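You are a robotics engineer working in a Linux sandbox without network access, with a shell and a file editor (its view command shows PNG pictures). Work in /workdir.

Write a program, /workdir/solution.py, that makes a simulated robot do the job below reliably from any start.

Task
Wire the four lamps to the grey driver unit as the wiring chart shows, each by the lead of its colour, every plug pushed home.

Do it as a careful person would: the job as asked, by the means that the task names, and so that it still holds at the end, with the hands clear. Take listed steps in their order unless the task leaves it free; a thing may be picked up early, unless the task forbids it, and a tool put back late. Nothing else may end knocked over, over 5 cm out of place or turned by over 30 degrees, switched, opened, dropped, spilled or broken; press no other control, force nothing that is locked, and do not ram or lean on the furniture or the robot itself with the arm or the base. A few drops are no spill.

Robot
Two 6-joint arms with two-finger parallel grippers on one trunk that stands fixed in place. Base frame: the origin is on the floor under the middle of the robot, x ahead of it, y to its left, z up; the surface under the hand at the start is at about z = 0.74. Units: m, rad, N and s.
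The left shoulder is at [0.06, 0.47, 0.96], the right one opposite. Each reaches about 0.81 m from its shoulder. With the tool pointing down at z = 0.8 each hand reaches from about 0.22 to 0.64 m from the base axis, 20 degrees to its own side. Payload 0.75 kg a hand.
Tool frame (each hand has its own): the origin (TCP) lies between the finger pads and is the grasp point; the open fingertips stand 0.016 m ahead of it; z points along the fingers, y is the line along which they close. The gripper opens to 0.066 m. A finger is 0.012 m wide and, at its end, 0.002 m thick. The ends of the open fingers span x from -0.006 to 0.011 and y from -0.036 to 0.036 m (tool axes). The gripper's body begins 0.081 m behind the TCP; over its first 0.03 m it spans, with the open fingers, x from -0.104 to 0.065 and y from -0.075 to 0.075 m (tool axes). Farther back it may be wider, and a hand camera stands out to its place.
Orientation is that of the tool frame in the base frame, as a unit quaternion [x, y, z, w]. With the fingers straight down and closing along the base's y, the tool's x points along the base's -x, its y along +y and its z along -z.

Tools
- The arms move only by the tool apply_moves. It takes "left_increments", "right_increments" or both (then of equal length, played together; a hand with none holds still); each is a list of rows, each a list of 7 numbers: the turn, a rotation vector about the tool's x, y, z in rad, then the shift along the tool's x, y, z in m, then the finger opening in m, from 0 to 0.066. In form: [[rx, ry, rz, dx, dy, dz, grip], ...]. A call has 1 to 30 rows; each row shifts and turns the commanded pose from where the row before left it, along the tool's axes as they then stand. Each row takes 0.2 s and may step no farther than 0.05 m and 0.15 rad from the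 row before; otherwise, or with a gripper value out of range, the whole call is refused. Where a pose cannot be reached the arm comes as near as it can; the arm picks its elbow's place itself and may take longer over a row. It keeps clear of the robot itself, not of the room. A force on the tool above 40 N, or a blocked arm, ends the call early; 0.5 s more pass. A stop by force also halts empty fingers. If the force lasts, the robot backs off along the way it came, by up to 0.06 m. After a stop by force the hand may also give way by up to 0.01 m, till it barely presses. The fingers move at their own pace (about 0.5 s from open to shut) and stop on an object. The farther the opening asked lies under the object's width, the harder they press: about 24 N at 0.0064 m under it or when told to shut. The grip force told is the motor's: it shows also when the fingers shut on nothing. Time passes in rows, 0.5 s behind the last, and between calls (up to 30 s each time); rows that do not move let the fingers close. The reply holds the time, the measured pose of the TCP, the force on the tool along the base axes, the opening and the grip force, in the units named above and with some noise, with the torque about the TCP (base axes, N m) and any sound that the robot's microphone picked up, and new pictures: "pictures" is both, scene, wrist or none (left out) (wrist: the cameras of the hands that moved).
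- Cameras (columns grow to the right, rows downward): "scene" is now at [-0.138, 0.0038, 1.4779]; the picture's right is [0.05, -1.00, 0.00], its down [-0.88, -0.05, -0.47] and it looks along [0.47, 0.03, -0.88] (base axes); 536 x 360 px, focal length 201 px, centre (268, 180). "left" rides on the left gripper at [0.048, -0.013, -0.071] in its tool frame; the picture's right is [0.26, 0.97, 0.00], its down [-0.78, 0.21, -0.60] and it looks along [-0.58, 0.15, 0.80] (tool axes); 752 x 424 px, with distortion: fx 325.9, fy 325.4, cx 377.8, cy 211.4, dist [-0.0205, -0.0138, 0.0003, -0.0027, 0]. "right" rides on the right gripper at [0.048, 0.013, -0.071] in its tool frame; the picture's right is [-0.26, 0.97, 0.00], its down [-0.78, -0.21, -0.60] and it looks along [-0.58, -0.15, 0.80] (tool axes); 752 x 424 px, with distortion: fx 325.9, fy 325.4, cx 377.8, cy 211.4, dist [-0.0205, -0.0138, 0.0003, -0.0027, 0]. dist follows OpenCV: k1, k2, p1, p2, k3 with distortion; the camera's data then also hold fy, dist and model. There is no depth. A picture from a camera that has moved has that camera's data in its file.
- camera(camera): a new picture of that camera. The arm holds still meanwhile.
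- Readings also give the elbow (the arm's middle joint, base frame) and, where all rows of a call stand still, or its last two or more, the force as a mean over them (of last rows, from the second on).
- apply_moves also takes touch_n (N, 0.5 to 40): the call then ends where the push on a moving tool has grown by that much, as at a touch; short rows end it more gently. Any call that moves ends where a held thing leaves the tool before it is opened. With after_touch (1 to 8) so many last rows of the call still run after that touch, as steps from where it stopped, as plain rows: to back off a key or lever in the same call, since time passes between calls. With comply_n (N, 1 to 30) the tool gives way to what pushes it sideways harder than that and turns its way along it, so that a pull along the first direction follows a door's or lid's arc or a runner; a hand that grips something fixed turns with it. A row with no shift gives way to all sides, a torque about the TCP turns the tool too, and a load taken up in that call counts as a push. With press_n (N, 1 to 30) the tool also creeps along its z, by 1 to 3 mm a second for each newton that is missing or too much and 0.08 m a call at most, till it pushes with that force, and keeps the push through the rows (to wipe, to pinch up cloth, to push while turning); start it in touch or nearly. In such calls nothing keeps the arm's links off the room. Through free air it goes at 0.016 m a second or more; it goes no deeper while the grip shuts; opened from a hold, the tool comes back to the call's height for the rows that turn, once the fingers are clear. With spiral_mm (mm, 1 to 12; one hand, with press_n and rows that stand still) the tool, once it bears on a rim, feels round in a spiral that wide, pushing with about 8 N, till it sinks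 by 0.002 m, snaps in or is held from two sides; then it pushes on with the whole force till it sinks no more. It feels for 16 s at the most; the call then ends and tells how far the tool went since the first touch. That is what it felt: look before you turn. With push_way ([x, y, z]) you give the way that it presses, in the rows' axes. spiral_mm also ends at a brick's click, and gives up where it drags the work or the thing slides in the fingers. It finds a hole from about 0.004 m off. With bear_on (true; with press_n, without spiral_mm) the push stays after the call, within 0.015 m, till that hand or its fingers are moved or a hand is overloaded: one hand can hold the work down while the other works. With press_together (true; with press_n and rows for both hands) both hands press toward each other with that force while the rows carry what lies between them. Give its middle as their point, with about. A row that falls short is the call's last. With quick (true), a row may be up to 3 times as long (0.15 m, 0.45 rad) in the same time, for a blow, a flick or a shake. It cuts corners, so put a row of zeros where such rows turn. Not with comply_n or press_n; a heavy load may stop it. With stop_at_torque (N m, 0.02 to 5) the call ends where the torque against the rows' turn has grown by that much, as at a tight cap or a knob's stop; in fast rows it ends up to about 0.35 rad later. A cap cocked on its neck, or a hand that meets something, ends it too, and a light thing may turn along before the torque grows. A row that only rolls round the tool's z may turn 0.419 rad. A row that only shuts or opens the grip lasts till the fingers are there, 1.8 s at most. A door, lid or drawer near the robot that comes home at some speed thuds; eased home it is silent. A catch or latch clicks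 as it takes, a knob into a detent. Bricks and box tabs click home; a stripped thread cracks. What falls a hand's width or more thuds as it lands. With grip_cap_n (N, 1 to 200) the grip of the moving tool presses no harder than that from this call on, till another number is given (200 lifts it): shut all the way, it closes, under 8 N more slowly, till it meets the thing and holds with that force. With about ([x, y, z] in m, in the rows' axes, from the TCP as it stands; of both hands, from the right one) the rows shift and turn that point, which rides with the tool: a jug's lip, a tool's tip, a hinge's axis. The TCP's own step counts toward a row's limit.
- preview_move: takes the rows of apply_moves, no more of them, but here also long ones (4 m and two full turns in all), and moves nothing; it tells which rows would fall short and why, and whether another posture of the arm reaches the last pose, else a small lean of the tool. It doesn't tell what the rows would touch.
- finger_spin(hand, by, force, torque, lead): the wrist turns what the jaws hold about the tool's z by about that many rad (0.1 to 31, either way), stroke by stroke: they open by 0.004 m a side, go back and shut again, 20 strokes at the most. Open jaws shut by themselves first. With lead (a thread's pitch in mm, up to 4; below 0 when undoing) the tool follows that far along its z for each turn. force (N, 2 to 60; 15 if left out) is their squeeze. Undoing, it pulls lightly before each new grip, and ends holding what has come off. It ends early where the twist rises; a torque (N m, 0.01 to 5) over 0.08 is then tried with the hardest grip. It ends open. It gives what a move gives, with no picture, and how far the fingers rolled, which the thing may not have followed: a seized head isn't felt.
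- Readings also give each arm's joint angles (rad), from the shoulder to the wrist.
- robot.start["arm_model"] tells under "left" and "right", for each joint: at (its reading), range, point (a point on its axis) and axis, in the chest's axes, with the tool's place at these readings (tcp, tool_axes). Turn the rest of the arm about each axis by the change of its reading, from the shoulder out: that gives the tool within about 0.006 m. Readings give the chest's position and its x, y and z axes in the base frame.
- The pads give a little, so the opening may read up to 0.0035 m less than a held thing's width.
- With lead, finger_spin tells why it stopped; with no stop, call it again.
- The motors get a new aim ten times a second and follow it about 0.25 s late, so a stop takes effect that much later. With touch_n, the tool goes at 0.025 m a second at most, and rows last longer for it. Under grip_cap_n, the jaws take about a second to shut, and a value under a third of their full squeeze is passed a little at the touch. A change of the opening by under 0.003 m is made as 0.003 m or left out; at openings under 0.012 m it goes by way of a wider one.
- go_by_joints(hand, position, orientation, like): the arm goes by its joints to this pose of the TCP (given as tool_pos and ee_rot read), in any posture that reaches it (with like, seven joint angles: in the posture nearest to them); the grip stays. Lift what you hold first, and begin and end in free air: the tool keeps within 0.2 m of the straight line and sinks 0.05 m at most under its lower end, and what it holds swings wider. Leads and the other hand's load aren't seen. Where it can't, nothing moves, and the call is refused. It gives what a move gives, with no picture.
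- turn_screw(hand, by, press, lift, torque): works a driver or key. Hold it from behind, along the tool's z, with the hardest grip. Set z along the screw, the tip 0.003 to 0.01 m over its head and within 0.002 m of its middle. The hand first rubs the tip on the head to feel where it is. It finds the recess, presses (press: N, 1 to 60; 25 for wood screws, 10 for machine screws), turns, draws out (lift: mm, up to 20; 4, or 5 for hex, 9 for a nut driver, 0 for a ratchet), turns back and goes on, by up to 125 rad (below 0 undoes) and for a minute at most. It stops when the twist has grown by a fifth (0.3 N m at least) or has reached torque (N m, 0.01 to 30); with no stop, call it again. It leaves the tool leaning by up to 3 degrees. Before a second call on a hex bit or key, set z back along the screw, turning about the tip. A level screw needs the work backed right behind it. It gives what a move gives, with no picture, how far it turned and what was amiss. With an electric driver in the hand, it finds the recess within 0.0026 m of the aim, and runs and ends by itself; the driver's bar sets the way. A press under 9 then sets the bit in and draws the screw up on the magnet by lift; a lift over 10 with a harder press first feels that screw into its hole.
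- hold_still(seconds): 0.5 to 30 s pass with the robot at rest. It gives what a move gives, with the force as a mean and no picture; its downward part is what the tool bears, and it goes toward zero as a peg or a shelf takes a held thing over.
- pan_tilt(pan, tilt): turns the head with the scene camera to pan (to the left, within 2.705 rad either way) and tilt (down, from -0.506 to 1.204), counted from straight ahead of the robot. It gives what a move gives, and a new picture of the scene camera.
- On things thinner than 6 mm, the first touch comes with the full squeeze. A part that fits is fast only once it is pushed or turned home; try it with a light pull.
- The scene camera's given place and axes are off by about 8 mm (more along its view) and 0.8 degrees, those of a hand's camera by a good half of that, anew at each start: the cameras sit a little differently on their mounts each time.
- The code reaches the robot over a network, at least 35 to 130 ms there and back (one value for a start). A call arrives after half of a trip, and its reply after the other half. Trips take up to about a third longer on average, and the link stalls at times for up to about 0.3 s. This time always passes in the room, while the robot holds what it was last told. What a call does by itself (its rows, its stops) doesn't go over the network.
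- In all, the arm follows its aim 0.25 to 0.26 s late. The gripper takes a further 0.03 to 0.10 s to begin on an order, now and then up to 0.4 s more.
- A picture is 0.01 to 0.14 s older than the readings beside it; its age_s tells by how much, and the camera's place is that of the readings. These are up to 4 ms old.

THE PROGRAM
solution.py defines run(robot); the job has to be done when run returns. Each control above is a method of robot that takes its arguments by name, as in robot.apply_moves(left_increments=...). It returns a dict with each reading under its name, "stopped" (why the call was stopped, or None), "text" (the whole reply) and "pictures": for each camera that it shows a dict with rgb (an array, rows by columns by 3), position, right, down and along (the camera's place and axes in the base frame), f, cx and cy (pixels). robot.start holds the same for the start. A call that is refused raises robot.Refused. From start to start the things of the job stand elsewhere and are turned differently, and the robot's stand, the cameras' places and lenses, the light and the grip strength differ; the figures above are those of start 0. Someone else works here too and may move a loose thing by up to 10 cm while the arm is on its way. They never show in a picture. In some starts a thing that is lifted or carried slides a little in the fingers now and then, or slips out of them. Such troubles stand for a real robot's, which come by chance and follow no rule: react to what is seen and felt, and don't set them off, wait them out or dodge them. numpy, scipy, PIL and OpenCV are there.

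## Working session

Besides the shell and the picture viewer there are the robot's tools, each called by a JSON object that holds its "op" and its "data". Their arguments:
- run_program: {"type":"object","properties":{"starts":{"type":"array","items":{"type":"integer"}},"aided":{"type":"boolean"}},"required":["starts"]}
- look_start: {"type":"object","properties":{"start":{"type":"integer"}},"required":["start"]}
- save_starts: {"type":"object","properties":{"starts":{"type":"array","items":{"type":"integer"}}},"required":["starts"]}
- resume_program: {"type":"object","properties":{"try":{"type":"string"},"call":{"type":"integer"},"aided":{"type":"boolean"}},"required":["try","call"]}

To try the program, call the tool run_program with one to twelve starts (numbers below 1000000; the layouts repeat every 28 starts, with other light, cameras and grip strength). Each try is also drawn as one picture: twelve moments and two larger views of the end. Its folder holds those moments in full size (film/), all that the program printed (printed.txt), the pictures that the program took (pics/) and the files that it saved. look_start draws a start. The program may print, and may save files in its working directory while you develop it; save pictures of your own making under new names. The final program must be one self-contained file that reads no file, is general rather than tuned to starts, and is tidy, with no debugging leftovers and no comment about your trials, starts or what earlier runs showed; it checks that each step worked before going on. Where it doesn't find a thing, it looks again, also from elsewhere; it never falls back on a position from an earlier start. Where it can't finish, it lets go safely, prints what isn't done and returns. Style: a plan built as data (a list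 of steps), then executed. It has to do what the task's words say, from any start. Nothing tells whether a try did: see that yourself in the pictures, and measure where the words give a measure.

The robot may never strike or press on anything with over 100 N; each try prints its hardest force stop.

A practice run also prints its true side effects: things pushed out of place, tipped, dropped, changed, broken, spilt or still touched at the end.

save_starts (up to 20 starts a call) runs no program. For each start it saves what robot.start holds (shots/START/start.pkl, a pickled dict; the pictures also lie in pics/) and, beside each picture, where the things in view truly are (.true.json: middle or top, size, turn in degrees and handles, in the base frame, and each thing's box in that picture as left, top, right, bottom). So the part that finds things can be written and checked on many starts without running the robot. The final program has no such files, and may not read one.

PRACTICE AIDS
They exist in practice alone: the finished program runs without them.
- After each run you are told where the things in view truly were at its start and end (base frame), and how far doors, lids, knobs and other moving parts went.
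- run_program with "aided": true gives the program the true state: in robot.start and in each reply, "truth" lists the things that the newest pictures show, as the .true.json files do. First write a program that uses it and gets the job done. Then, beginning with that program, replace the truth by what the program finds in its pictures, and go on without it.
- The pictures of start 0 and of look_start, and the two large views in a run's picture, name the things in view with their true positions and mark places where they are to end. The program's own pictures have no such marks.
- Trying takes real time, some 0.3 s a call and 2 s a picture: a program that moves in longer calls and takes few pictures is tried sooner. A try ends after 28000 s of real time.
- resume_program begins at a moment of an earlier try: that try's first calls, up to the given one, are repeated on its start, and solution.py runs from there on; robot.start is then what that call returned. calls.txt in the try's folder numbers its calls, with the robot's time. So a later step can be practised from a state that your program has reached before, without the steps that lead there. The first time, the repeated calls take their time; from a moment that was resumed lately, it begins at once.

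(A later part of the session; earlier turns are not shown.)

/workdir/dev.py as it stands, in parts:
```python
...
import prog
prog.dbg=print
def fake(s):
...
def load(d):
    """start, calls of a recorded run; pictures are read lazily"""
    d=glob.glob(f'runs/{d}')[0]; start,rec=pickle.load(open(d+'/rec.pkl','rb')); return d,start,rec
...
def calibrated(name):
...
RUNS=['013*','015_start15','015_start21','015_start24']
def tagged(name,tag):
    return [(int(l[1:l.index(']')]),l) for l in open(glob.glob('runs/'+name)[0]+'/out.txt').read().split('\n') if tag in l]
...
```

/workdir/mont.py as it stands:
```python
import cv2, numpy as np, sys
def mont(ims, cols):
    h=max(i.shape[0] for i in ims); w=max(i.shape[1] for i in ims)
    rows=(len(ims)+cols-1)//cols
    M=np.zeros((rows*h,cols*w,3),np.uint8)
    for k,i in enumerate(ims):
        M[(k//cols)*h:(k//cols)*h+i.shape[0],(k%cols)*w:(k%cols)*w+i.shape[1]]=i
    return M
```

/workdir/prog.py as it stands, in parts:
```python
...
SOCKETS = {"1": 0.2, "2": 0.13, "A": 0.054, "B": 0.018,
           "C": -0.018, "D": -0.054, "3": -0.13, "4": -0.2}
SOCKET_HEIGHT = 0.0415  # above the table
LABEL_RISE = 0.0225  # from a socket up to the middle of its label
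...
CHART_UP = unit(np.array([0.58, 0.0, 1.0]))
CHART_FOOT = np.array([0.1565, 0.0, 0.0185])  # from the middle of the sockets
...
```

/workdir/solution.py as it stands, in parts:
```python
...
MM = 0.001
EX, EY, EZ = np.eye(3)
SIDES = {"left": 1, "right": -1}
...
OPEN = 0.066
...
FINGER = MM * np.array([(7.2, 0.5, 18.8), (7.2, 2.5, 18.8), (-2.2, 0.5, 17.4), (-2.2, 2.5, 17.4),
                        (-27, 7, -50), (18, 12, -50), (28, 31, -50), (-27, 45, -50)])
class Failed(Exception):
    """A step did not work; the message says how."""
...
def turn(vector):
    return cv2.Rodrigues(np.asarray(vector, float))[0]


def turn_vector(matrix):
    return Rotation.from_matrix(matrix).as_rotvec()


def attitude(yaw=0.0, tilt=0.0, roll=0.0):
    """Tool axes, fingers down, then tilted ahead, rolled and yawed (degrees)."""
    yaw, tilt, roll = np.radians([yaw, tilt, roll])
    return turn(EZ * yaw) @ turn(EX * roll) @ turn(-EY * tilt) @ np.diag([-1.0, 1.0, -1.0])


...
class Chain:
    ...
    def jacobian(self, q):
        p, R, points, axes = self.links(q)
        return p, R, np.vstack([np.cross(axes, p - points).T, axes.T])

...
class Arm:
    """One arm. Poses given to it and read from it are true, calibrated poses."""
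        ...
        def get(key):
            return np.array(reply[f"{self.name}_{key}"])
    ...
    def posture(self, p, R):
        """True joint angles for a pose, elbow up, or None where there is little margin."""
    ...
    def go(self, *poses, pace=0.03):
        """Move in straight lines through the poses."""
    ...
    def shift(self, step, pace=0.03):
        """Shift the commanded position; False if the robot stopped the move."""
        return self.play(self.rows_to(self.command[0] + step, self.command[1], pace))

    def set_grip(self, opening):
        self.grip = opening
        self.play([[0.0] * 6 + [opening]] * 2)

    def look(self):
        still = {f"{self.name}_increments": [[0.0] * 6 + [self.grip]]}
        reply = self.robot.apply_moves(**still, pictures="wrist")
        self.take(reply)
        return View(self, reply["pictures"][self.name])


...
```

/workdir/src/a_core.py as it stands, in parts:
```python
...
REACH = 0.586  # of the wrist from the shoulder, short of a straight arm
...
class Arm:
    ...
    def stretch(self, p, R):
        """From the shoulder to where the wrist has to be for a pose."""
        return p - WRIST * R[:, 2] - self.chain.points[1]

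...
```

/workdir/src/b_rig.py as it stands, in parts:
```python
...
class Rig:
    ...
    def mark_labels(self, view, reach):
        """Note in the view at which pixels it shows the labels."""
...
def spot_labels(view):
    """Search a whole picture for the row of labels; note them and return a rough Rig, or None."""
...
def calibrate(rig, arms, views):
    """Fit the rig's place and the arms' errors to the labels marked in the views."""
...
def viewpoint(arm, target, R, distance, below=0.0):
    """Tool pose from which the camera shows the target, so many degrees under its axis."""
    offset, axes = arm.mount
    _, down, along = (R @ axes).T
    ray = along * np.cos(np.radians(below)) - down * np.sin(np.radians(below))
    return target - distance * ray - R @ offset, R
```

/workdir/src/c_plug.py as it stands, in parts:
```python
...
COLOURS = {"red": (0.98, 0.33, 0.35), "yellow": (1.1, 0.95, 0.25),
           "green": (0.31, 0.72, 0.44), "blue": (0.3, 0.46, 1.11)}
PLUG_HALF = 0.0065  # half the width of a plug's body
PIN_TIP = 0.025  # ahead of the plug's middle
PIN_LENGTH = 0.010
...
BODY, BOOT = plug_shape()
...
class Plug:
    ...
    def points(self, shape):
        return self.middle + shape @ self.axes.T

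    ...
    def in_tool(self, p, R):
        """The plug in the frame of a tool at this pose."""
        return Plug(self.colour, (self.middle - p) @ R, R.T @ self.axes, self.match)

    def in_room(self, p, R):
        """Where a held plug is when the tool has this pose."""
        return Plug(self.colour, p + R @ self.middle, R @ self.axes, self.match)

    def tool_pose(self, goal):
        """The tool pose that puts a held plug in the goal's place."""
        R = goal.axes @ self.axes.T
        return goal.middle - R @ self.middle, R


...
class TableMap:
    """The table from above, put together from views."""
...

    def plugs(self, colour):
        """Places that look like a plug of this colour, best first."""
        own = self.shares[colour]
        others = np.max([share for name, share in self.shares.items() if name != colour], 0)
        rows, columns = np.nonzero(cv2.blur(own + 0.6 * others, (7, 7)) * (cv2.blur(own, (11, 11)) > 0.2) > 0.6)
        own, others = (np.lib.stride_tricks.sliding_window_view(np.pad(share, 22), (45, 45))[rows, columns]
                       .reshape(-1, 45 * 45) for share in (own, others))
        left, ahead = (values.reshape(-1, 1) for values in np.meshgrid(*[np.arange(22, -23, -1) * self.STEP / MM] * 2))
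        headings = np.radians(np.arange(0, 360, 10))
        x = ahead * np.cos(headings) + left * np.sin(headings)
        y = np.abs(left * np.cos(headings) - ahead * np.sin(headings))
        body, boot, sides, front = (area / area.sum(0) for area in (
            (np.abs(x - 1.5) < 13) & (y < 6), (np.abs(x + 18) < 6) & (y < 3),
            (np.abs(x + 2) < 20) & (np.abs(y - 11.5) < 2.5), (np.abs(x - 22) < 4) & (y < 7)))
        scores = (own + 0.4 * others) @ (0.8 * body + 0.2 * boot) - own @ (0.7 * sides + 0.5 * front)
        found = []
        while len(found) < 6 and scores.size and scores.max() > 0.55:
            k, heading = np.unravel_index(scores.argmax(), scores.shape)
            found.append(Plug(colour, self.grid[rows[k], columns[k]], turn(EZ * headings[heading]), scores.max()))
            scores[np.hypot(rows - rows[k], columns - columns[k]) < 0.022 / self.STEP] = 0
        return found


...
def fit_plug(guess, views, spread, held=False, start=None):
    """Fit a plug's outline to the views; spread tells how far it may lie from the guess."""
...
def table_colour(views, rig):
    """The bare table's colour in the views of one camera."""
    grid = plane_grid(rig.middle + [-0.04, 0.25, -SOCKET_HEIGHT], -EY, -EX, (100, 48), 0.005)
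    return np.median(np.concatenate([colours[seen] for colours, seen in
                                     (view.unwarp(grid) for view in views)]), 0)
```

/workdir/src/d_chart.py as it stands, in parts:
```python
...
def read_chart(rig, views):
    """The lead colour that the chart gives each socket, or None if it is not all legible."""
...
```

```bash
cd /workdir && cat > src/e_choose.py <<'E'


# ------------------------------------------------------ choosing the next move

def block(low, high, step=16):
    """Points that fill a box; corners and step in millimetres."""
    return MM * np.array(list(itertools.product(
        *[np.linspace(a, b, int(np.ceil((b - a) / step)) + 1) for a, b in zip(low, high)])))


# The hand in the tool frame: finger rail, camera, motor and wrist; and one finger, from tip to root.
HAND = np.concatenate([block((-22, -78, -98), (22, 78, -73)), block((45, -25, -93), (67, 25, -72)),
                       block((-118, -30, -140), (-65, 30, -92)), block((-40, -40, -230), (40, 40, -130), 40)])
WEDGE = np.concatenate([(1 - share) * FINGER[:4] + share * block((-27, 0, -50), (27, 22, -50), 60)[[2, 3, 0, 1]]
                        for share in np.linspace(0, 1, 12)])
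PINCH = MM * np.array([2.0, 0.0, 10.5])  # where the pads meet the axis of a plug lying on the table
HOVER = 0.035  # above a grasp
CARRY = 0.075  # the tool's height above the table with a plug on its way
STAND_EDGE, STAND_TOP = 0.185, 0.835  # the robot's own stand, which borders the table


def finger_points(p, R, opening):
    one = WEDGE + EY * opening / 2
    return p + np.r_[one, one * [1, -1, 1]] @ R.T


def seat(rig, socket, colour, spin=0.0):
    """A plug pushed home in a socket, spun about its pin by so many degrees."""
    return Plug(colour, rig.socket(socket) - (PIN_TIP - PIN_LENGTH) * rig.inward,
                rig.axes @ turn(EX * np.radians(spin)))


class Room:
    """What the hands have to keep clear of, as boxes in the rig's frame."""

    def __init__(self, rig, seated):
        self.rig = rig
        boxes = [((0, -0.08, 0), (0.12, 0.08, 0.035))]
        boxes += [((0, y - 0.03, 0), (0.08, y + 0.03, 0.055)) for name, y in SOCKETS.items() if name.isdigit()]
        boxes += [((-0.013, -0.235, 0), (0, 0.235, 0.003 - SOCKET_HEIGHT))]
        boxes += [((-0.04, SOCKETS[name] - PLUG_HALF, 0), (0, SOCKETS[name] + PLUG_HALF, PLUG_HALF)) for name in seated]
        self.low, self.high = np.array(boxes).transpose(1, 0, 2)
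        self.low[:, 2] = -1.0
        self.low[len(boxes) - len(seated):, 2] = -PLUG_HALF

    def clearance(self, points):
        local = ((points - self.rig.middle) @ self.rig.axes)[:, None]
        stand = np.maximum(points[:, 0] - STAND_EDGE, points[:, 2] - STAND_TOP)
        return min(np.maximum(self.low - local, local - self.high).max(2).min(), stand.min())

    def allows(self, arm, p, R, opening):
        """Whether the hand can take this pose."""
        if np.linalg.norm(arm.stretch(p, R)) > REACH - 0.003:
            return False
        body = p + HAND @ R.T
        return (self.clearance(finger_points(p, R, opening)) > 0.002 and self.clearance(body) > 0.008
                and body[:, 2].min() > self.rig.table + 0.015 and arm.posture(p, R) is not None)


@dataclass(eq=False)
class Grasp:
    """A way to take a lying plug; angles in degrees, along from the plug's middle toward its pin."""
    arm: Arm
    plug: Plug
    tilt: float
    roll: float
    twist: float
    along: float
    opening: float
    cost: float

    def pose(self, table):
        """The tool's pose with the fingertips on the table."""
        R = attitude(self.plug.heading + self.twist, self.tilt, self.roll)
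        p = self.plug.points(self.along * EX) - R @ PINCH
        return p + EZ * (table - finger_points(p, R, self.opening)[:, 2].min()), R

    def hover(self, table):
        """The pose from which the camera shows the plug just before it is taken."""
        p, R = self.pose(table)
        return p + HOVER * EZ - 0.02 * np.cross(R[:, 1], EZ), R

    def held(self, p, R):
        """The plug in the tool frame once the pads have squared it."""
        upright = attitude(0, self.tilt, 0).T
        return Plug(self.plug.colour, (self.plug.middle - p) @ R * [1, 0, 1], upright)


@dataclass(eq=False)
class Move:
    """One plug's way to a socket or, with no socket, to a better place on the table."""
    grasp: Grasp
    goal: Plug
    socket: str
    cost: float
    held: Plug = None


class Chooser:
    """Finds the most promising move for the plugs as they lie."""

    def __init__(self, arms, rig, wiring, seated, table_map, setbacks):
        self.arms, self.rig, self.wiring, self.seated = arms, rig, wiring, seated
        self.map, self.setbacks, self.room = table_map, setbacks, Room(rig, seated)

    def best(self, plugs):
        grasps = sorted((grasp for plug in plugs for grasp in self.grasps(plug)), key=lambda grasp: grasp.cost)
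        places, best = {}, None
        for grasp in grasps:
            if best and grasp.cost >= best.cost:
                break
            p, R = grasp.pose(self.rig.table)
            if not all(self.room.allows(grasp.arm, *pose, grasp.opening)
                       for pose in ((p, R), grasp.hover(self.rig.table), (p + 0.06 * EZ, R))):
                continue
            held = grasp.held(p, R)
            goals = self.seats(grasp.plug) if grasp.tilt >= 20 and grasp.along > -0.012 else []
            if not best or grasp.cost + 3 < best.cost:
                if grasp.plug not in places:
                    places[grasp.plug] = self.places(grasp.plug)
                goals = goals + places[grasp.plug]
            for cost, socket, goal in goals:
                if best and grasp.cost + cost >= best.cost:
                    break
                if self.delivers(grasp.arm, held, socket, goal):
                    best = Move(grasp, goal, socket, grasp.cost + cost)
        return best

    def delivers(self, arm, held, socket, goal):
        p, R = held.tool_pose(goal)
        before = p + (0.025 * (EZ - self.rig.inward) if socket else 0.04 * EZ)
        return self.room.allows(arm, p, R, 0.022) and self.room.allows(arm, before, R, 0.014)

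    def seats(self, plug):
        """The free sockets for a plug, as (cost, socket, goal), cheapest first."""
        pair = sorted((name for name in self.wiring if self.wiring[name] == plug.colour), key=SOCKETS.get)
        free = [name for name in pair if name not in self.seated]
        untwisted = pair[int(plug.axes[1, 0] > 0)]
        return sorted(((0.6 * (name != untwisted and len(free) > 1) + (spin / 22) ** 2, name,
                        seat(self.rig, name, plug.colour, spin))
                       for name in free for spin in (0, 12, -12, 24, -24)), key=lambda option: option[0])

    def places(self, plug):
        """Clear places on the table from which a plug can go straight to a socket, cheapest first."""
        taken = np.max(list(self.map.shares.values()), 0) > 0.5
        room = cv2.distanceTransform((~taken).astype(np.uint8), cv2.DIST_L2, 3) * self.map.STEP
        anchors = [self.rig.socket(name) for name in self.seated if self.wiring[name] == plug.colour]
        typical = Plug(plug.colour, PINCH, attitude(0, 30).T)
        able = [arm for arm in self.arms
                if any(self.delivers(arm, typical, socket, goal) for _, socket, goal in self.seats(plug))]
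        options = []
        for x, y, heading in itertools.product((0.29, 0.33, 0.37, 0.41), np.arange(-0.24, 0.25, 0.03), range(-90, 91, 30)):
            goal = Plug(plug.colour, np.array([x, self.rig.middle[1] + y, self.rig.table + PLUG_HALF]),
                        turn(EZ * np.radians(heading)))
            way = np.linalg.norm(goal.middle - plug.middle)
            tail = goal.points(BOOT[-1])
            if way < 0.04 or any(np.linalg.norm(tail - anchor) > 0.34 for anchor in anchors):
                continue
            if all(np.linalg.norm(arm.stretch(*typical.tool_pose(goal))) > REACH - 0.03 for arm in able):
                continue
            gap = self.map.read(room, goal.points(np.linspace(-0.02, 0.025, 7)[:, None] * EX)[None]).min()
            swing = np.arccos(np.clip(goal.axes[:, 0] @ plug.axes[:, 0], -1, 1))
            options.append((3 + 50 * max(0.0, 0.03 - gap) + 3 * way + 0.4 * swing, None, goal))
        return sorted(options, key=lambda option: option[0])

    def grasps(self, plug):
        """The ways to take a plug, each with a cost for its awkwardness and for leads in the fingers' way."""
        ahead, left = np.meshgrid(np.arange(-40, 31.0), np.arange(-30, 31.0))
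        grid = plug.points(MM * np.stack([ahead, left, 0 * left], -1))
        shares = {name: self.map.read(share, grid) for name, share in self.map.shares.items()}
        own = shares.pop(plug.colour) * (np.abs(left) > 12)
        foreign = np.max(list(shares.values()), 0)
        across = (foreign * (np.abs(left) < 7) * (np.abs(ahead) < 25)).sum() / 60
        base = 1.5 * min(across, 1) + 2 * abs(plug.middle[1] - self.rig.middle[1]) + 4 * max(0.0, 0.8 - plug.match)
        earlier = [grasp for grasp in self.setbacks if grasp.plug.colour == plug.colour]
        for twist, along, opening in itertools.product((0, 15, -15), (0, -5, -9, -19), (27, 21)):
            cos, sin = np.cos(np.radians(twist)), np.sin(np.radians(twist))
            x, y = np.abs((ahead - along) * cos + left * sin), np.abs(left * cos - (ahead - along) * sin)
            swept = np.clip((13 - x) / 6, 0, 1) * np.clip((opening / 2 + 7 - y) / 5, 0, 1)
            clutter = min((np.maximum(own, foreign) * swept).sum() / 60, 2)
            cost = base + 2.5 * clutter + abs(twist) / 30 + abs(along) / 18 + 0.4 * (opening < 25) * (1 + abs(twist) / 5)
            for arm, tilt, roll in itertools.product(self.arms, (30, 20, 10, 0), (0, 12, -12, 24, -24)):
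                grasp = Grasp(arm, plug, tilt, roll, twist, along * MM, opening * MM,
                              cost + (30 - tilt) / 40 + (roll / 16) ** 2)
                grasp.cost += sum(self.likeness(grasp, other) for other in earlier)
                yield grasp

    @staticmethod
    def likeness(grasp, other):
        """The cost of repeating a grasp that came to nothing."""
        if np.linalg.norm(grasp.plug.middle - other.plug.middle) > 0.02:
            return 0.2
        return 0.6 + 0.6 * (abs(grasp.along - other.along) < 0.006) + 0.3 * (grasp.twist == other.twist)
E
python - <<'E'
s=open('/workdir/src/c_plug.py').read()
s=s.replace('''    def plugs(self, colour):''','''    def read(self, image, points):
        """An image of the map's size, read under a grid of points."""
        pixels = ((self.corner - points)[..., 1::-1] / self.STEP).astype(np.float32)
        return cv2.remap(image.astype(np.float32), pixels, None, cv2.INTER_LINEAR)

    def plugs(self, colour):''')
open('/workdir/src/c_plug.py','w').write(s)
E
cat > src/f_job.py <<'E'


# ---------------------------------------------------------------- the work

# Poses for the left hand, mirrored for the right one; angles in degrees.
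PARKED = (0.30, 0.40, 1.0, 0, 0)  # x, y, z, yaw, tilt
FIRST_LOOKS = ((0.37, 0.05, 0.96, 0, 35), (0.36, 0.13, 0.93, 0, 35), (0.34, 0.0, 0.93, -15, 35))
SURVEY = ((0.33, 0.12, 1.03, -15, -25), (0.33, 0.30, 0.98, 15, -35))
CLOSE_SURVEY = ((0.33, 0.02, 0.95, 0, -15), (0.36, 0.14, 0.95, 0, 0), (0.29, 0.20, 0.95, 0, -35),
                (0.36, 0.32, 0.95, 0, -15))
# yaw, tilt, roll, distance from the labels, how far under the camera's axis, place along the row
LABEL_LOOKS = ((0, 35, 0, 0.27, 24, 0.08), (-35, 28, 0, 0.22, 0, 0.02), (-45, 30, 0, 0.17, 5, 0.14),
               (-10, 30, -22, 0.15, 0, 0.02), (0, 30, 0, 0.14, 0, 0.16), (35, 25, 0, 0.19, 0, 0.22),
               (15, 20, -25, 0.2, 8, 0.12), (-15, 25, 20, 0.2, 0, 0.18), (0, 0, 0, 0.2, 0, 0.14),
               (-60, 35, -10, 0.24, 20, 0.05), (0, 35, 0, 0.25, -12, 0.1), (0, 42, -10, 0.27, 24, 0.06))
# How far a plug may lie from where it is expected: shifts along and turns about its own axes.
LYING = np.array([0.004, 0.004, 0.002, 0.08, 0.08, 0.15])
IN_HAND = np.array([0.003, 0.0006, 0.002, 0.04, 0.12, 0.05])
IN_SOCKET = np.array([0.004, 0.0008, 0.0008, 0.15, 0.03, 0.03])
MOST_MOVES = 30


def mirrored(arm, x, y, z, yaw, tilt):
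    return np.array([x, arm.side * y, z]), attitude(arm.side * yaw, tilt)


class Job:
    """The state of the work, and the steps that the plans are made of."""

    def __init__(self, robot):
        self.arms = [Arm(robot, name) for name in SIDES]
        self.rig = self.wiring = None
        self.label_views = []
        self.seated = {}  # socket: its plug
        self.setbacks = []  # grasps that did not end in a socket

    # -- getting ready

    def park(self, arm):
        arm.grip = OPEN
        arm.go(mirrored(arm, *PARKED))

    def learn_arm(self, arm):
        """Find the rig, and from its labels how far this arm and its camera are off their readings."""
        for pose in FIRST_LOOKS:
            arm.go(mirrored(arm, *pose))
            view = arm.look()
            rough = spot_labels(view)
            if rough:
                break
        else:
            raise Failed("the driver and the lamps are not to be seen")
        views = [view]
        self.rig = calibrate(self.rig or rough, self.arms, self.label_views + views)
        for yaw, tilt, roll, distance, below, place in LABEL_LOOKS:
            y = np.clip(arm.side * place - 0.6 * self.rig.middle[1], -0.18, 0.18)
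            p, R = viewpoint(arm, self.rig.middle + y * self.rig.leftward + LABEL_RISE * EZ,
                             attitude(arm.side * yaw, tilt, arm.side * roll), distance, below)
            if p[0] > 0.285 and p[2] > self.rig.table + 0.05 and Room(self.rig, {}).allows(arm, p, R, OPEN):
                arm.go((p, R))
                views.append(arm.look())
                self.rig.mark_labels(views[-1], 0.012)
                self.rig = calibrate(self.rig, self.arms, self.label_views + views)
        for view in views:
            self.rig.mark_labels(view, 0.003)
        if sum(len(view.marks) for view in views) < 15:
            raise Failed(f"the {arm.name} camera shows too few labels")
        self.label_views += views
        self.rig = calibrate(self.rig, self.arms, self.label_views)
        arm.table_colour = table_colour(views, self.rig)
        dbg("CAL", arm.name, len(views), sum(len(view.marks) for view in views), self.rig.numbers, np.degrees(arm.errors[:9]), arm.errors[9:])
        keep("cal", (self.rig.numbers, {a.name: (a.errors, a.table_colour) for a in self.arms}))

    def read_wiring(self):
        views = list(self.label_views)
        for arm in self.arms * 2:
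            self.wiring = read_chart(self.rig, views)
            if self.wiring:
                dbg("WIRING", self.wiring)
                return
            for place in (-0.1, 0.0, 0.1):
                p, R = viewpoint(arm, self.rig.middle + CHART_FOOT + 0.12 * CHART_UP + place * self.rig.leftward,
                                 attitude(0, 45), 0.38 + len(views) * MM, 15)
                if arm.posture(p, R) is not None:
                    arm.go((p, R))
                    views.append(arm.look())
            self.park(arm)
        raise Failed("the wiring chart cannot be read")

    # -- finding the plugs

    def survey(self, poses):
        views = []
        for arm in self.arms:
            arm.grip = OPEN
            for pose in poses:
                if arm.posture(*mirrored(arm, *pose)) is not None:
                    arm.go(mirrored(arm, *pose))
                    views.append(arm.look())
            self.park(arm)
        return views

    def table_map(self, views):
        shapes = [plug.points(np.r_[BODY, BOOT] * [1, 1.3, 1.3]) for plug in self.seated.values()]
        return TableMap(views, np.array([0.53, 0.46, self.rig.table + PLUG_HALF]), (0.92, 0.36), shapes)

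    def loose_plugs(self, table_map, views):
        """The plugs that lie on the table, at most as many of a colour as it has free sockets."""
        plugs = []
        for colour in COLOURS:
            wanted = sum(self.wiring[name] == colour for name in self.wiring if name not in self.seated)
            fits = [fit_plug(guess, views, LYING) for guess in table_map.plugs(colour)[:4 * bool(wanted)]]
            dbg("FITS", colour, wanted, [(np.round(p.middle, 3).tolist(), round(p.heading), round(p.match, 2)) for p in fits])
            plugs += sorted((plug for plug in fits if plug.match > 0.56), key=lambda plug: -plug.match)[:wanted]
        return plugs

    def next_move(self):
        """Look the table over, from more places if need be, and choose what to move."""
        views = []
        for poses in (SURVEY, CLOSE_SURVEY):
            views += self.survey(poses)
            table_map = self.table_map(views)
            plugs = self.loose_plugs(table_map, views)
            move = Chooser(self.arms, self.rig, self.wiring, self.seated, table_map, self.setbacks).best(plugs)
            show_map(table_map, plugs, move)
            if move:
                return move
        raise Failed("no loose plug is to be found where a hand can take it")

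    # -- the steps of one move

    def look_at_plug(self, move):
        grasp, arm = move.grasp, move.grasp.arm
        p, R = grasp.hover(self.rig.table)
        arm.grip = 0.042
        arm.go((p + 0.07 * EZ, R), (p, R))
        plug = fit_plug(grasp.plug, [arm.look()], LYING * [1, 1, 0.4, 1, 1, 0.7])
        dbg("HOVER", plug.match, (plug.middle - grasp.plug.middle) / MM, plug.heading - grasp.plug.heading)
        keep("hover", plug)
        if plug.match < 0.45:
            raise Failed("the plug is not where it was seen")
        grasp.plug = plug

    def reach_down(self, move):
        grasp, arm = move.grasp, move.grasp.arm
        p, R = grasp.pose(self.rig.table)
        arm.grip = grasp.opening
        arm.go((p + 0.028 * EZ, R))
        for height in (0.021, 0.015, 0.01, 0.005, 0.002, 0.0):
            tips = finger_points(*arm.pose, grasp.opening)
            step = p + R @ PINCH - (arm.pose[0] + arm.pose[1] @ PINCH)
            step[2] = max(self.rig.table + height - tips[:, 2].min(), -0.008 if height > 0.004 else -0.004)
            arm.shift(step)
            dbg("  down", height, (p + R @ PINCH - (arm.pose[0] + arm.pose[1] @ PINCH)) / MM, arm.lag / MM, arm.force)
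        if finger_points(*arm.pose, grasp.opening)[:, 2].min() > self.rig.table + 0.008:
            raise Failed("the fingers do not get down beside the plug")

    def grip(self, move):
        grasp, arm = move.grasp, move.grasp.arm
        arm.set_grip(0.0)
        move.held = grasp.held(*arm.pose)
        dbg("GRIP", arm.opening)
        least, most = (0.0105, 0.0135) if grasp.along > -0.012 else (0.004, 0.0135)
        if not least < arm.opening < most:
            raise Failed("the fingers do not hold the plug alone")

    def lift(self, move):
        arm = move.grasp.arm
        p, R = arm.pose
        arm.go((np.r_[p[:2], self.rig.table + CARRY], R), pace=0.02)
        self.find_in_hand(move)

    def find_in_hand(self, move):
        """Measure how the plug sits in the fingers now; returns the view."""
        arm = move.grasp.arm
        view = arm.look()
        plug = fit_plug(move.held.in_room(*arm.pose), [view], IN_HAND, held=True)
        dbg("HELD", plug.match, arm.opening, plug.in_tool(*arm.pose).middle / MM, np.degrees(turn_vector(attitude(0, move.grasp.tilt) @ plug.in_tool(*arm.pose).axes)))
        keep("held", plug)
        if arm.opening < 0.003 or plug.match < 0.3:
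            raise Failed("the plug has slipped out")
        move.held = plug.in_tool(*arm.pose)
        return view

    def carry(self, move):
        """Bring the plug over its goal, keeping back from the rig."""
        arm = move.grasp.arm
        legs = []
        for p, R in (arm.pose, move.held.tool_pose(move.goal)):
            p = p - self.rig.inward * max(0.0, (p - self.rig.middle) @ self.rig.inward + 0.052)
            legs.append((np.r_[p[:2], self.rig.table + CARRY], R))
        arm.go(*legs, pace=0.02)

    def lay_down(self, move):
        arm = move.grasp.arm
        p, R = move.held.tool_pose(move.goal)
        p = p + EZ * max(0.0, self.rig.table - finger_points(p, R, 0.03)[:, 2].min())
        arm.go((p + 0.015 * EZ, R), pace=0.02)
        for height in (0.008, 0.004, 0.002):
            arm.shift(EZ * max(p[2] + height - arm.pose[0][2], -0.007))

    def tip_gap(self, move, hole):
        """From the tip of the held plug to the hole."""
        return hole - move.held.in_room(*move.grasp.arm.pose).tip

    def enter(self, move):
        """Set the pin into its hole, trying round about if it meets the face instead."""
        arm, inward = move.grasp.arm, self.rig.inward
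        for left, up in ((0, 0), (0, 0), (0, 1.5), (0, -1.5), (1.5, 0), (-1.5, 0), (0, 3), (0, -3)):
            p, R = move.held.tool_pose(move.goal)
            arm.go((p - 0.03 * inward, R), pace=0.015)
            arm.shift(self.tip_gap(move, self.rig.socket(move.socket) - 0.015 * inward))
            view = self.find_in_hand(move)
            hole = self.rig.socket(move.socket) + MM * (left * self.rig.leftward + up * EZ)
            dbg("ENTER", left, up, self.tip_gap(move, hole) / MM, np.degrees(turn_vector(self.rig.axes.T @ move.held.in_room(*arm.pose).axes)))
            for depth in (-0.011, -0.008, -0.006, -0.004, -0.0025):
                arm.shift(self.tip_gap(move, hole + depth * inward))
                dbg("  near", depth, -self.tip_gap(move, hole) / MM, arm.lag / MM, arm.force)
            move.free_lag, move.hole = arm.lag, hole
            for _ in range(10):
                self.press(move)
                depth = -self.tip_gap(move, hole) @ inward
                if depth > 0.004:
                    return
                if (arm.lag - move.free_lag) @ inward > 0.008:
                    break
            arm.look(); dbg("STUCK"); keep("stuck", move.held.in_room(*arm.pose))
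            arm.shift(move.free_lag - arm.lag)
            arm.shift(-0.012 * inward)
        raise Failed("the pin does not find its hole")

    def press(self, move):
        """Push 2 mm farther along the pin, allowing for the way the arm gives."""
        arm, inward = move.grasp.arm, self.rig.inward
        slopes = arm.chain.jacobian(arm.q)[2][:3]
        give = slopes @ slopes.T @ inward
        gap = self.tip_gap(move, move.hole)
        loaded = (arm.lag - move.free_lag) @ inward > 0.0008
        way = (inward + give / (give @ inward)) / 2 if loaded else inward
        arm.shift(0.002 * way + gap - (gap @ inward) * inward)
        dbg("  press", -self.tip_gap(move, move.hole) / MM, (arm.lag - move.free_lag) / MM, arm.force, arm.opening, arm.heard)

    def push_home(self, move):
        arm = move.grasp.arm
        arm.heard = ""
        for _ in range(20):
            if "snap" in arm.heard or np.linalg.norm(arm.force) > 36.5:
                break
            self.press(move)
        arm.shift(move.free_lag - arm.lag, pace=0.005)
        dbg("PUSHED", arm.heard, -self.tip_gap(move, move.hole) / MM, arm.lag / MM, arm.force)

    def let_go(self, move):
        arm = move.grasp.arm
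        arm.set_grip(0.024)
        p, R = arm.pose
        arm.go((p - 0.05 * R[:, 2], R), pace=0.012)

    def confirm_seat(self, move):
        plug = self.inspect(move.grasp.arm, move.socket, move.goal)
        if not plug:
            raise Failed("the plug is not home")
        self.seated[move.socket] = move.goal

    def inspect(self, arm, socket, plug):
        p, R = viewpoint(arm, plug.middle, attitude(-25 * arm.side, 10), 0.15)
        arm.grip = OPEN
        arm.go((p, R))
        found = fit_plug(plug, [arm.look()], IN_SOCKET)
        dbg("SEAT", socket, found.match, (found.middle - plug.middle) / MM)
        keep("seat", found)
        return found.match > 0.5 and (plug.middle - found.middle) @ self.rig.inward < 0.002

    def withdraw(self, arm):
        """Set down whatever the hand holds, and take the hand up."""
        p, R = arm.pose
        if arm.grip < 0.01:
            arm.set_grip(0.027)
        arm.shift(EZ * max(0.0, self.rig.table + 0.13 - p[2]))

    # -- the whole

    def wire(self):
        take = [self.look_at_plug, self.reach_down, self.grip, self.lift, self.carry]
        plug_in = take + [self.enter, self.push_home, self.let_go, self.confirm_seat]
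        set_aside = take + [self.lay_down, self.let_go]
        for _ in range(MOST_MOVES):
            if len(self.seated) == len(self.wiring):
                return
            move = self.next_move()
            g = move.grasp; dbg("MOVE", g.plug.colour, g.plug.middle, round(g.plug.heading), g.arm.name, "tilt", g.tilt, "roll", g.roll, "twist", g.twist, "along", g.along, "open", g.opening, "->", move.socket, move.goal.middle, np.degrees(turn_vector(move.goal.axes)).round(), "cost", g.cost, move.cost)
            try:
                for step in plug_in if move.socket else set_aside:
                    step(move)
            except Failed as trouble:
                dbg("FAILED", trouble)
            if move.socket not in self.seated:
                self.setbacks.append(move.grasp)
            self.withdraw(move.grasp.arm)
            if move.grasp.arm is not self.arms[0]:
                self.park(move.grasp.arm)
        raise Failed("too many moves came to nothing")


def run(robot):
    job = Job(robot)
    left, right = job.arms
    plan = [("take the right hand aside", job.park, right),
            ("find the rig with the left hand", job.learn_arm, left),
            ("take the left hand aside", job.park, left),
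            ("find the rig with the right hand", job.learn_arm, right),
            ("take the right hand aside", job.park, right),
            ("read the wiring chart", job.read_wiring),
            ("wire the lamps", job.wire),
            ("take the left hand clear", job.park, left),
            ("take the right hand clear", job.park, right)]
    for name, step, *arguments in plan:
        try:
            step(*arguments)
        except Failed as trouble:
            print(f"Could not {name}: {trouble}. Sockets left empty:", *sorted(set(SOCKETS) - set(job.seated)))
            return
E
cat > src/z_rec.py <<'E'


# ---- development recorder (not part of the final program)
import pickle as _pickle, traceback as _tb, time as _time
_OUT = open("out.txt", "w")
_REC = []; _KEPT = []
def dbg(*a):
    print(f"[{len(_REC)}]", *[np.round(x, 3) if isinstance(x, float) else np.round(x, 4 if np.abs(x).max() < 1 else 1) if isinstance(x, np.ndarray) else x for x in a], file=_OUT, flush=True)
def keep(tag, x):
    _KEPT.append((len(_REC), tag, (x.colour, x.middle, x.axes, x.match) if isinstance(x, Plug) else x))
def show_map(m, plugs, move):
    im = np.ascontiguousarray(np.clip(m.colours * 175, 0, 255).astype(np.uint8)[..., ::-1])
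    P = lambda p: tuple(np.round((m.corner - p)[1::-1] / m.STEP).astype(int).tolist())
    for p in plugs: cv2.circle(im, P(p.tip), 2, (255, 0, 255), -1)
    if move: cv2.arrowedLine(im, P(move.grasp.plug.middle), P(move.goal.middle), (255, 255, 255), 1, tipLength=0.05)
    cv2.putText(im, str(len(_REC)), (4, 16), 0, 0.6, (255, 255, 255), 1)
    cv2.imwrite(f"map{len(_REC):04d}.png", im)
class _Recorder:
    def __init__(s, robot):
        s._r = robot; s.start = robot.start; s.Refused = robot.Refused
    def __getattr__(s, name):
        def call(**kw):
            r = getattr(s._r, name)(**kw)
            slim = dict(r); slim["pictures"] = {c: {k: v for k, v in p.items() if k != "rgb"} for c, p in (r.get("pictures") or {}).items()}
            _REC.append((name, kw, slim))
            return r
        return call
_run = run
def run(robot):
    np.set_printoptions(suppress=True, linewidth=250)
    t0 = _time.time(); c0 = _time.process_time()
    try:
        _run(_Recorder(robot))
    except Exception:
        dbg(_tb.format_exc()); print(_tb.format_exc()[-200:])
    dbg("calls", len(_REC), "real", round(_time.time() - t0), "cpu", round(_time.process_time() - c0), "clock", _REC[-1][2]["clock"])
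    _pickle.dump((robot.start, _REC), open("rec.pkl", "wb")); _pickle.dump(_KEPT, open("kept.pkl", "wb"))
E
cat > b.sh <<'E'
#!/bin/sh
cat src/[a-z]_*.py > solution.py; python -m py_compile solution.py && echo built
E
chmod +x b.sh; sed -i 's/^prog.dbg=print$/prog.dbg=print; prog.keep=prog.show_map=lambda *a:None/' dev.py
cat > t15.py <<'E'
from dev import *
import time
for name in RUNS:
    A,V,rig=calibrated(name)
    d,start,rec=load(name)
    job=Job(types.SimpleNamespace(start=start)); job.arms=list(A.values()); job.rig=rig
    vs=[v for v in V.values() if v.marks]
    for a in A.values(): a.table_colour=table_colour([v for v in vs if v.arm is a],rig)
    job.wiring={'A': 'red', '2': 'red', 'B': 'yellow', '3': 'yellow', 'C': 'blue', '1': 'blue', 'D': 'green', '4': 'green'}
    views=[V[k] for k,_ in tagged(name,'survey')]
    t=time.time(); m=job.table_map(views); plugs=job.loose_plugs(m,views); print(name,rig.middle,time.time()-t)
    for p in plugs:
        t=time.time(); move=Chooser(job.arms,rig,job.wiring,{},m,[]).best([p])
        if not move: print(p.colour,p.middle,'none',time.time()-t); continue
        g=move.grasp; print(g.plug.colour, g.plug.middle, round(g.plug.heading), g.arm.name, "tilt", g.tilt, "roll", g.roll, "twist", g.twist, "along", g.along, "open", g.opening, "->", move.socket, move.goal.middle, np.degrees(turn_vector(move.goal.axes)).round(), "cost %.2f %.2f  %.1fs"%(g.cost, move.cost,time.time()-t))
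    for a in A.values():
        print(a.name,[a.posture(*mirrored(a,*p)) is not None for p in (PARKED,)+FIRST_LOOKS+SURVEY+CLOSE_SURVEY],[a.posture(*viewpoint(a,seat(rig,s,'red').middle,attitude(-25*a.side,10),0.15)) is not None for s in SOCKETS])
E
python t15.py | grep -v FITS
```

```text
013* [0.503 0.136 0.78 ] 2.927088499069214
red [0.209 0.003 0.745] -107 left tilt 20 roll -24 twist 0 along 0.0 open 0.021 -> A [0.488 0.19  0.78 ] [0. 0. 0.] cost 4.46 4.46  0.2s
red [0.285 0.378 0.745] 79 left tilt 30 roll 0 twist 0 along 0.0 open 0.027 -> 2 [0.488 0.266 0.78 ] [0. 0. 0.] cost 0.48 0.48  0.1s
yellow [0.448 0.316 0.744] 90 left tilt 20 roll -24 twist -15 along 0.0 open 0.027 -> B [0.488 0.154 0.78 ] [0. 0. 0.] cost 3.36 3.36  0.8s
yellow [ 0.447 -0.07   0.744] -90 left tilt 30 roll 24 twist 0 along 0.0 open 0.027 -> 3 [0.488 0.006 0.78 ] [0. 0. 0.] cost 2.66 2.66  0.5s
green [0.396 0.415 0.743] 78 left tilt 30 roll 0 twist 0 along 0.0 open 0.027 -> D [0.488 0.082 0.78 ] [0. 0. 0.] cost 1.47 1.47  0.2s
green [0.32  0.036 0.744] -101 left tilt 30 roll 0 twist 0 along 0.0 open 0.027 -> D [0.488 0.082 0.78 ] [0. 0. 0.] cost 0.20 0.80  0.3s
blue [0.211 0.256 0.744] 89 left tilt 20 roll 24 twist 0 along 0.0 open 0.027 -> 1 [0.487 0.336 0.78 ] [0. 0. 0.] cost 2.74 2.74  0.4s
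blue [ 0.21  -0.129  0.746] -96 right tilt 20 roll -24 twist 0 along 0.0 open 0.027 -> None [ 0.29  -0.104  0.745] [  0.   0. -90.] cost 3.03 6.33  1.2s
left [True, True, True, True, True, True, True, True, True, True] [True, True, True, True, True, True, True, False]
right [True, True, True, True, True, True, True, True, True, True] [False, False, False, False, False, False, True, True]
015_start15 [ 0.497 -0.067  0.782] 2.8583712577819824
red [ 0.416 -0.339  0.747] -74 right tilt 30 roll 0 twist 0 along -0.005 open 0.027 -> A [ 0.482 -0.013  0.782] [0. 0. 0.] cost 0.88 0.88  0.1s
red [0.305 0.029 0.746] 104 right tilt 30 roll 0 twist 0 along 0.0 open 0.027 -> A [ 0.482 -0.013  0.782] [0. 0. 0.] cost 0.19 0.79  0.3s
yellow [ 0.42  -0.206  0.748] -89 right tilt 30 roll 12 twist 0 along 0.0 open 0.027 -> 3 [ 0.482 -0.197  0.782] [0. 0. 0.] cost 1.03 1.03  0.2s
yellow [0.424 0.179 0.747] 89 left tilt 30 roll -12 twist 0 along 0.0 open 0.027 -> B [ 0.482 -0.049  0.782] [-12.  -0.   0.] cost 1.05 1.35  0.2s
green [ 0.333 -0.181  0.748] -85 right tilt 30 roll 0 twist 0 along -0.009000000000000001 open 0.021 -> 4 [ 0.482 -0.267  0.782] [0. 0. 0.] cost 2.76 2.76  0.1s
green [0.307 0.203 0.746] 93 left tilt 30 roll 0 twist 0 along 0.0 open 0.027 -> None [0.29  0.083 0.747] [ 0.  0. 90.] cost 0.55 4.35  3.9s
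blue [ 0.294 -0.331  0.747] -96 right tilt 30 roll 0 twist 0 along 0.0 open 0.027 -> C [ 0.482 -0.085  0.782] [0. 0. 0.] cost 0.53 0.53  0.2s
blue [0.367 0.044 0.749] 88 right tilt 30 roll 0 twist 0 along 0.0 open 0.021 -> C [ 0.482 -0.085  0.782] [0. 0. 0.] cost 0.65 1.25  0.3s
left [True, True, True, True, True, True, True, True, True, True] [True, True, True, False, False, False, False, False]
right [True, True, True, True, True, True, True, True, True, True] [False, False, True, True, True, True, True, True]
015_start21 [ 0.503 -0.015  0.782] 3.2506818771362305
red [ 0.429 -0.127  0.75 ] -81 right tilt 30 roll 0 twist 15 along 0.0 open 0.027 -> A [0.488 0.039 0.782] [12.  0.  0.] cost 0.72 1.02  0.2s
red [0.374 0.253 0.747] 98 left tilt 30 roll 0 twist 0 along 0.0 open 0.027 -> 2 [0.487 0.115 0.782] [0. 0. 0.] cost 0.69 0.69  0.1s
yellow [ 0.334 -0.253  0.747] -100 right tilt 30 roll 0 twist 0 along 0.0 open 0.027 -> 3 [ 0.488 -0.145  0.782] [0. 0. 0.] cost 0.48 0.48  0.1s
yellow [0.403 0.125 0.746] 78 left tilt 30 roll 0 twist 0 along 0.0 open 0.021 -> B [0.488 0.003 0.782] [0. 0. 0.] cost 4.82 4.82  0.1s
green [0.412 0.255 0.745] 77 left tilt 30 roll 0 twist 0 along 0.0 open 0.027 -> D [ 0.488 -0.069  0.782] [-24.  -0.   0.] cost 0.82 2.01  0.9s
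green [ 0.335 -0.121  0.748] -101 right tilt 30 roll 0 twist 0 along 0.0 open 0.027 -> 4 [ 0.488 -0.215  0.782] [0. 0. 0.] cost 0.21 0.21  0.2s
blue [ 0.221 -0.124  0.75 ] -102 right tilt 30 roll -24 twist 0 along 0.0 open 0.027 -> C [ 0.488 -0.033  0.782] [0. 0. 0.] cost 2.47 2.47  0.6s
blue [0.297 0.253 0.745] 78 left tilt 30 roll 0 twist 0 along 0.0 open 0.027 -> 1 [0.487 0.185 0.782] [0. 0. 0.] cost 0.54 0.54  0.1s
left [True, True, True, True, True, True, True, True, True, True] [True, True, True, True, False, False, False, False]
right [True, True, True, True, True, True, True, True, True, True] [False, False, False, True, True, True, True, True]
015_start24 [ 0.503 -0.014  0.782] 2.81657075881958
red [ 0.346 -0.283  0.749] -102 right tilt 30 roll 0 twist 0 along 0.0 open 0.027 -> A [0.488 0.039 0.782] [12.  0.  0.] cost 0.57 0.86  0.2s
red [0.434 0.094 0.745] 75 left tilt 30 roll 0 twist -15 along 0.0 open 0.027 -> 2 [0.488 0.115 0.782] [0. 0. 0.] cost 0.72 0.72  0.2s
yellow [0.494 0.273 0.747] 74 left tilt 20 roll -24 twist 0 along 0.0 open 0.027 -> B [0.488 0.003 0.782] [-12.  -0.   0.] cost 3.66 3.96  0.6s
yellow [ 0.397 -0.099  0.745] -103 right tilt 20 roll 0 twist 0 along 0.0 open 0.021 -> 3 [ 0.488 -0.145  0.782] [0. 0. 0.] cost 2.19 2.19  0.2s
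green [ 0.433 -0.202  0.747] -72 right tilt 30 roll 0 twist 15 along 0.0 open 0.027 -> 4 [ 0.489 -0.215  0.782] [0. 0. 0.] cost 0.88 0.88  0.2s
green [0.319 0.167 0.745] 107 left tilt 30 roll 0 twist 0 along 0.0 open 0.027 -> D [ 0.488 -0.069  0.782] [-24.  -0.   0.] cost 0.36 1.55  0.6s
blue [ 0.235 -0.263  0.748] -91 right tilt 30 roll -24 twist 0 along 0.0 open 0.027 -> C [ 0.488 -0.033  0.782] [0. 0. 0.] cost 2.75 2.75  0.6s
blue [0.238 0.125 0.746] 91 left tilt 30 roll 24 twist 0 along 0.0 open 0.027 -> 1 [0.488 0.185 0.782] [0. 0. 0.] cost 2.53 2.53  0.6s
left [True, True, True, True, True, True, True, True, True, True] [True, True, True, True, False, False, False, False]
right [True, True, True, True, True, True, True, True, True, True] [False, False, False, True, True, True, True, True]
```

```bash
cd /workdir && ./b.sh
```

```text
built
```

{"op": "run_program", "data": {"starts": [0,21]}}

```text
start 0: the program ran to its end; ended at 3188 s after 3115 calls; force stops 1, the hardest at 40 N; side effects: none; picture: runs/017_start0/film.png
truly, at the start (base frame, m): blue lead middle [0.322, 0.12, 0.745]; blue plug middle [0.329, 0.313, 0.746], turned -128.0 degrees; blue plug middle [0.327, -0.073, 0.746], turned -112.0 degrees; red lead middle [0.269, -0.079, 0.743]; red plug middle [0.319, 0.107, 0.746], turned -131.0 degrees; red plug middle [0.215, -0.264, 0.746], turned -66.0 degrees; green lead middle [0.368, -0.037, 0.743]; green plug middle [0.373, 0.155, 0.746], turned -124.0 degrees; green plug middle [0.359, -0.23, 0.746], turned -49.0 degrees; yellow lead middle [0.431, 0.107, 0.743]; yellow plug middle [0.466, 0.296, 0.746], turned -146.0 degrees; yellow plug middle [0.391, -0.082, 0.746], turned -61.0 degrees; frosted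 lens middle [0.378, 0.38, 0.746], turned -90.0 degrees; brown mailer left inner wall middle [0.343, -0.327, 0.741], turned to 0.0 degrees (shut 90.0, open 0.0); reflector middle [0.288, 0.435, 0.75], turned -90.0 degrees; bezel middle [0.488, 0.415, 0.75], turned -90.0 degrees
truly, at the end (base frame, m): blue lead middle [0.39, 0.123, 0.756]; blue plug middle [0.487, 0.235, 0.782], turned -137.0 degrees; blue plug middle [0.466, -0.007, 0.75], turned 150.0 degrees; red lead middle [0.385, 0.11, 0.759]; red plug middle [0.487, 0.165, 0.782], turned -156.0 degrees; red plug middle [0.485, 0.089, 0.781], turned -63.0 degrees; green lead middle [0.386, -0.074, 0.755]; green plug middle [0.477, 0.029, 0.75], turned 98.0 degrees; yellow lead middle [0.383, 0.066, 0.751]; yellow plug middle [0.448, 0.066, 0.751], turned -106.0 degrees; yellow plug middle [0.446, 0.044, 0.752], turned -104.0 degrees; brown mailer left front ear middle [0.256, -0.416, 0.741], turned to -0.0 degrees (shut 90.0, open 0.0); brown mailer left outer wall middle [0.343, -0.402, 0.741], turned to -0.0 degrees (shut 90.0, open 0.0); brown mailer left wall top middle [0.343, -0.364, 0.741], turned to 0.0 degrees (shut 90.0, open 0.0); wiring chart middle [0.757, 0.035, 0.933], turned -90.0 degrees; brown mailer left inner wall middle [0.343, -0.327, 0.741], turned to 0.0 degrees (shut 90.0, open 0.0)
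truly, parts that move: brown mailer left inner wall turns from 90 (shut) to 0 (open) degrees: 0 at the start, 0 to 0 on the way, 0 at the end; brown mailer left outer wall turns from 90 (shut) to 0 (open) degrees: -0 at the start, -0 to -0 on the way, -0 at the end; brown mailer left front ear turns from 90 (shut) to 0 (open) degrees: -0 at the start, -0 to -0 on the way, -0 at the end; brown mailer left wall top turns from 90 (shut) to 0 (open) degrees: 0 at the start, 0 to 0 on the way, 0 at the end; socket lid turns from 0 (shut) to 115 (open) degrees: -0 at the start, -0 to -0 on the way, -0 at the end; brown mailer left back ear turns from 90 (shut) to 0 (open) degrees: 0 at the start, 0 to 0 on the way, 0 at the end; brown mailer front wall turns from 90 (shut) to 0 (open) degrees: 0 at the start, 0 to 0 on the way, 0 at the end
Could not wire the lamps: the left hand was stopped: out of reach. Sockets left empty: 3 B C D

start 21: the program ran to its end; ended at 3484 s after 3617 calls; force stops 0; side effects: none; picture: runs/017_start21/film.png
truly, at the start (base frame, m): blue lead middle [0.262, 0.065, 0.743]; blue plug middle [0.299, 0.254, 0.746], turned -147.0 degrees; red lead middle [0.397, 0.062, 0.745]; red plug middle [0.375, 0.254, 0.746], turned -144.0 degrees; red plug middle [0.431, -0.127, 0.746], turned -54.0 degrees; green lead middle [0.376, 0.067, 0.743]; green plug middle [0.412, 0.256, 0.746], turned -134.0 degrees; green plug middle [0.335, -0.121, 0.746], turned -57.0 degrees; yellow lead middle [0.371, -0.064, 0.743]; yellow plug middle [0.403, 0.126, 0.746], turned -152.0 degrees; yellow plug middle [0.335, -0.253, 0.746], turned -60.0 degrees; socket lid middle [0.522, -0.355, 0.794], turned to -0.0 degrees (shut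 0.0, open 115.0); brown mailer left inner wall middle [0.343, -0.377, 0.741], turned to 0.0 degrees (shut 90.0, open 0.0); red sample socket middle [0.518, -0.355, 0.768], turned -90.0 degrees; brown mailer left wall top middle [0.343, -0.414, 0.741], turned to 0.0 degrees (shut 90.0, open 0.0); brown mailer left outer wall middle [0.343, -0.452, 0.741], turned to -0.0 degrees (shut 90.0, open 0.0)
truly, at the end (base frame, m): blue lead middle [0.412, 0.044, 0.765]; blue plug middle [0.487, 0.185, 0.782], turned 176.0 degrees; blue plug middle [0.395, -0.041, 0.762], turned 38.0 degrees; red lead middle [0.4, 0.021, 0.76]; red plug middle [0.487, 0.115, 0.782], turned 178.0 degrees; red plug middle [0.454, 0.047, 0.752], turned -50.0 degrees; green lead middle [0.395, -0.116, 0.762]; green plug middle [0.487, -0.068, 0.782], turned 135.0 degrees; yellow lead middle [0.405, -0.035, 0.763]; yellow plug middle [0.48, 0.007, 0.753], turned -57.0 degrees; brown mailer left wall top middle [0.343, -0.414, 0.741], turned to 0.0 degrees (shut 90.0, open 0.0); brown mailer left inner wall middle [0.343, -0.377, 0.741], turned to 0.0 degrees (shut 90.0, open 0.0); brown mailer left outer wall middle [0.343, -0.452, 0.741], turned to -0.0 degrees (shut 90.0, open 0.0); brown mailer left front ear middle [0.256, -0.466, 0.741], turned to -0.0 degrees (shut 90.0, open 0.0); wiring chart middle [0.757, -0.015, 0.933], turned -90.0 degrees; brown mailer left back ear middle [0.43, -0.466, 0.741], turned to 0.0 degrees (shut 90.0, open 0.0)
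truly, parts that move: socket lid turns from 0 (shut) to 115 (open) degrees: -0 at the start, -0 to -0 on the way, -0 at the end; brown mailer left inner wall turns from 90 (shut) to 0 (open) degrees: 0 at the start, 0 to 0 on the way, 0 at the end; brown mailer left wall top turns from 90 (shut) to 0 (open) degrees: 0 at the start, 0 to 0 on the way, 0 at the end; brown mailer left outer wall turns from 90 (shut) to 0 (open) degrees: -0 at the start, -0 to -0 on the way, -0 at the end; brown mailer left front ear turns from 90 (shut) to 0 (open) degrees: -0 at the start, -0 to -0 on the way, -0 at the end; brown mailer left back ear turns from 90 (shut) to 0 (open) degrees: 0 at the start, 0 to 0 on the way, 0 at the end
Could not wire the lamps: too many moves came to nothing. Sockets left empty: A B C
```

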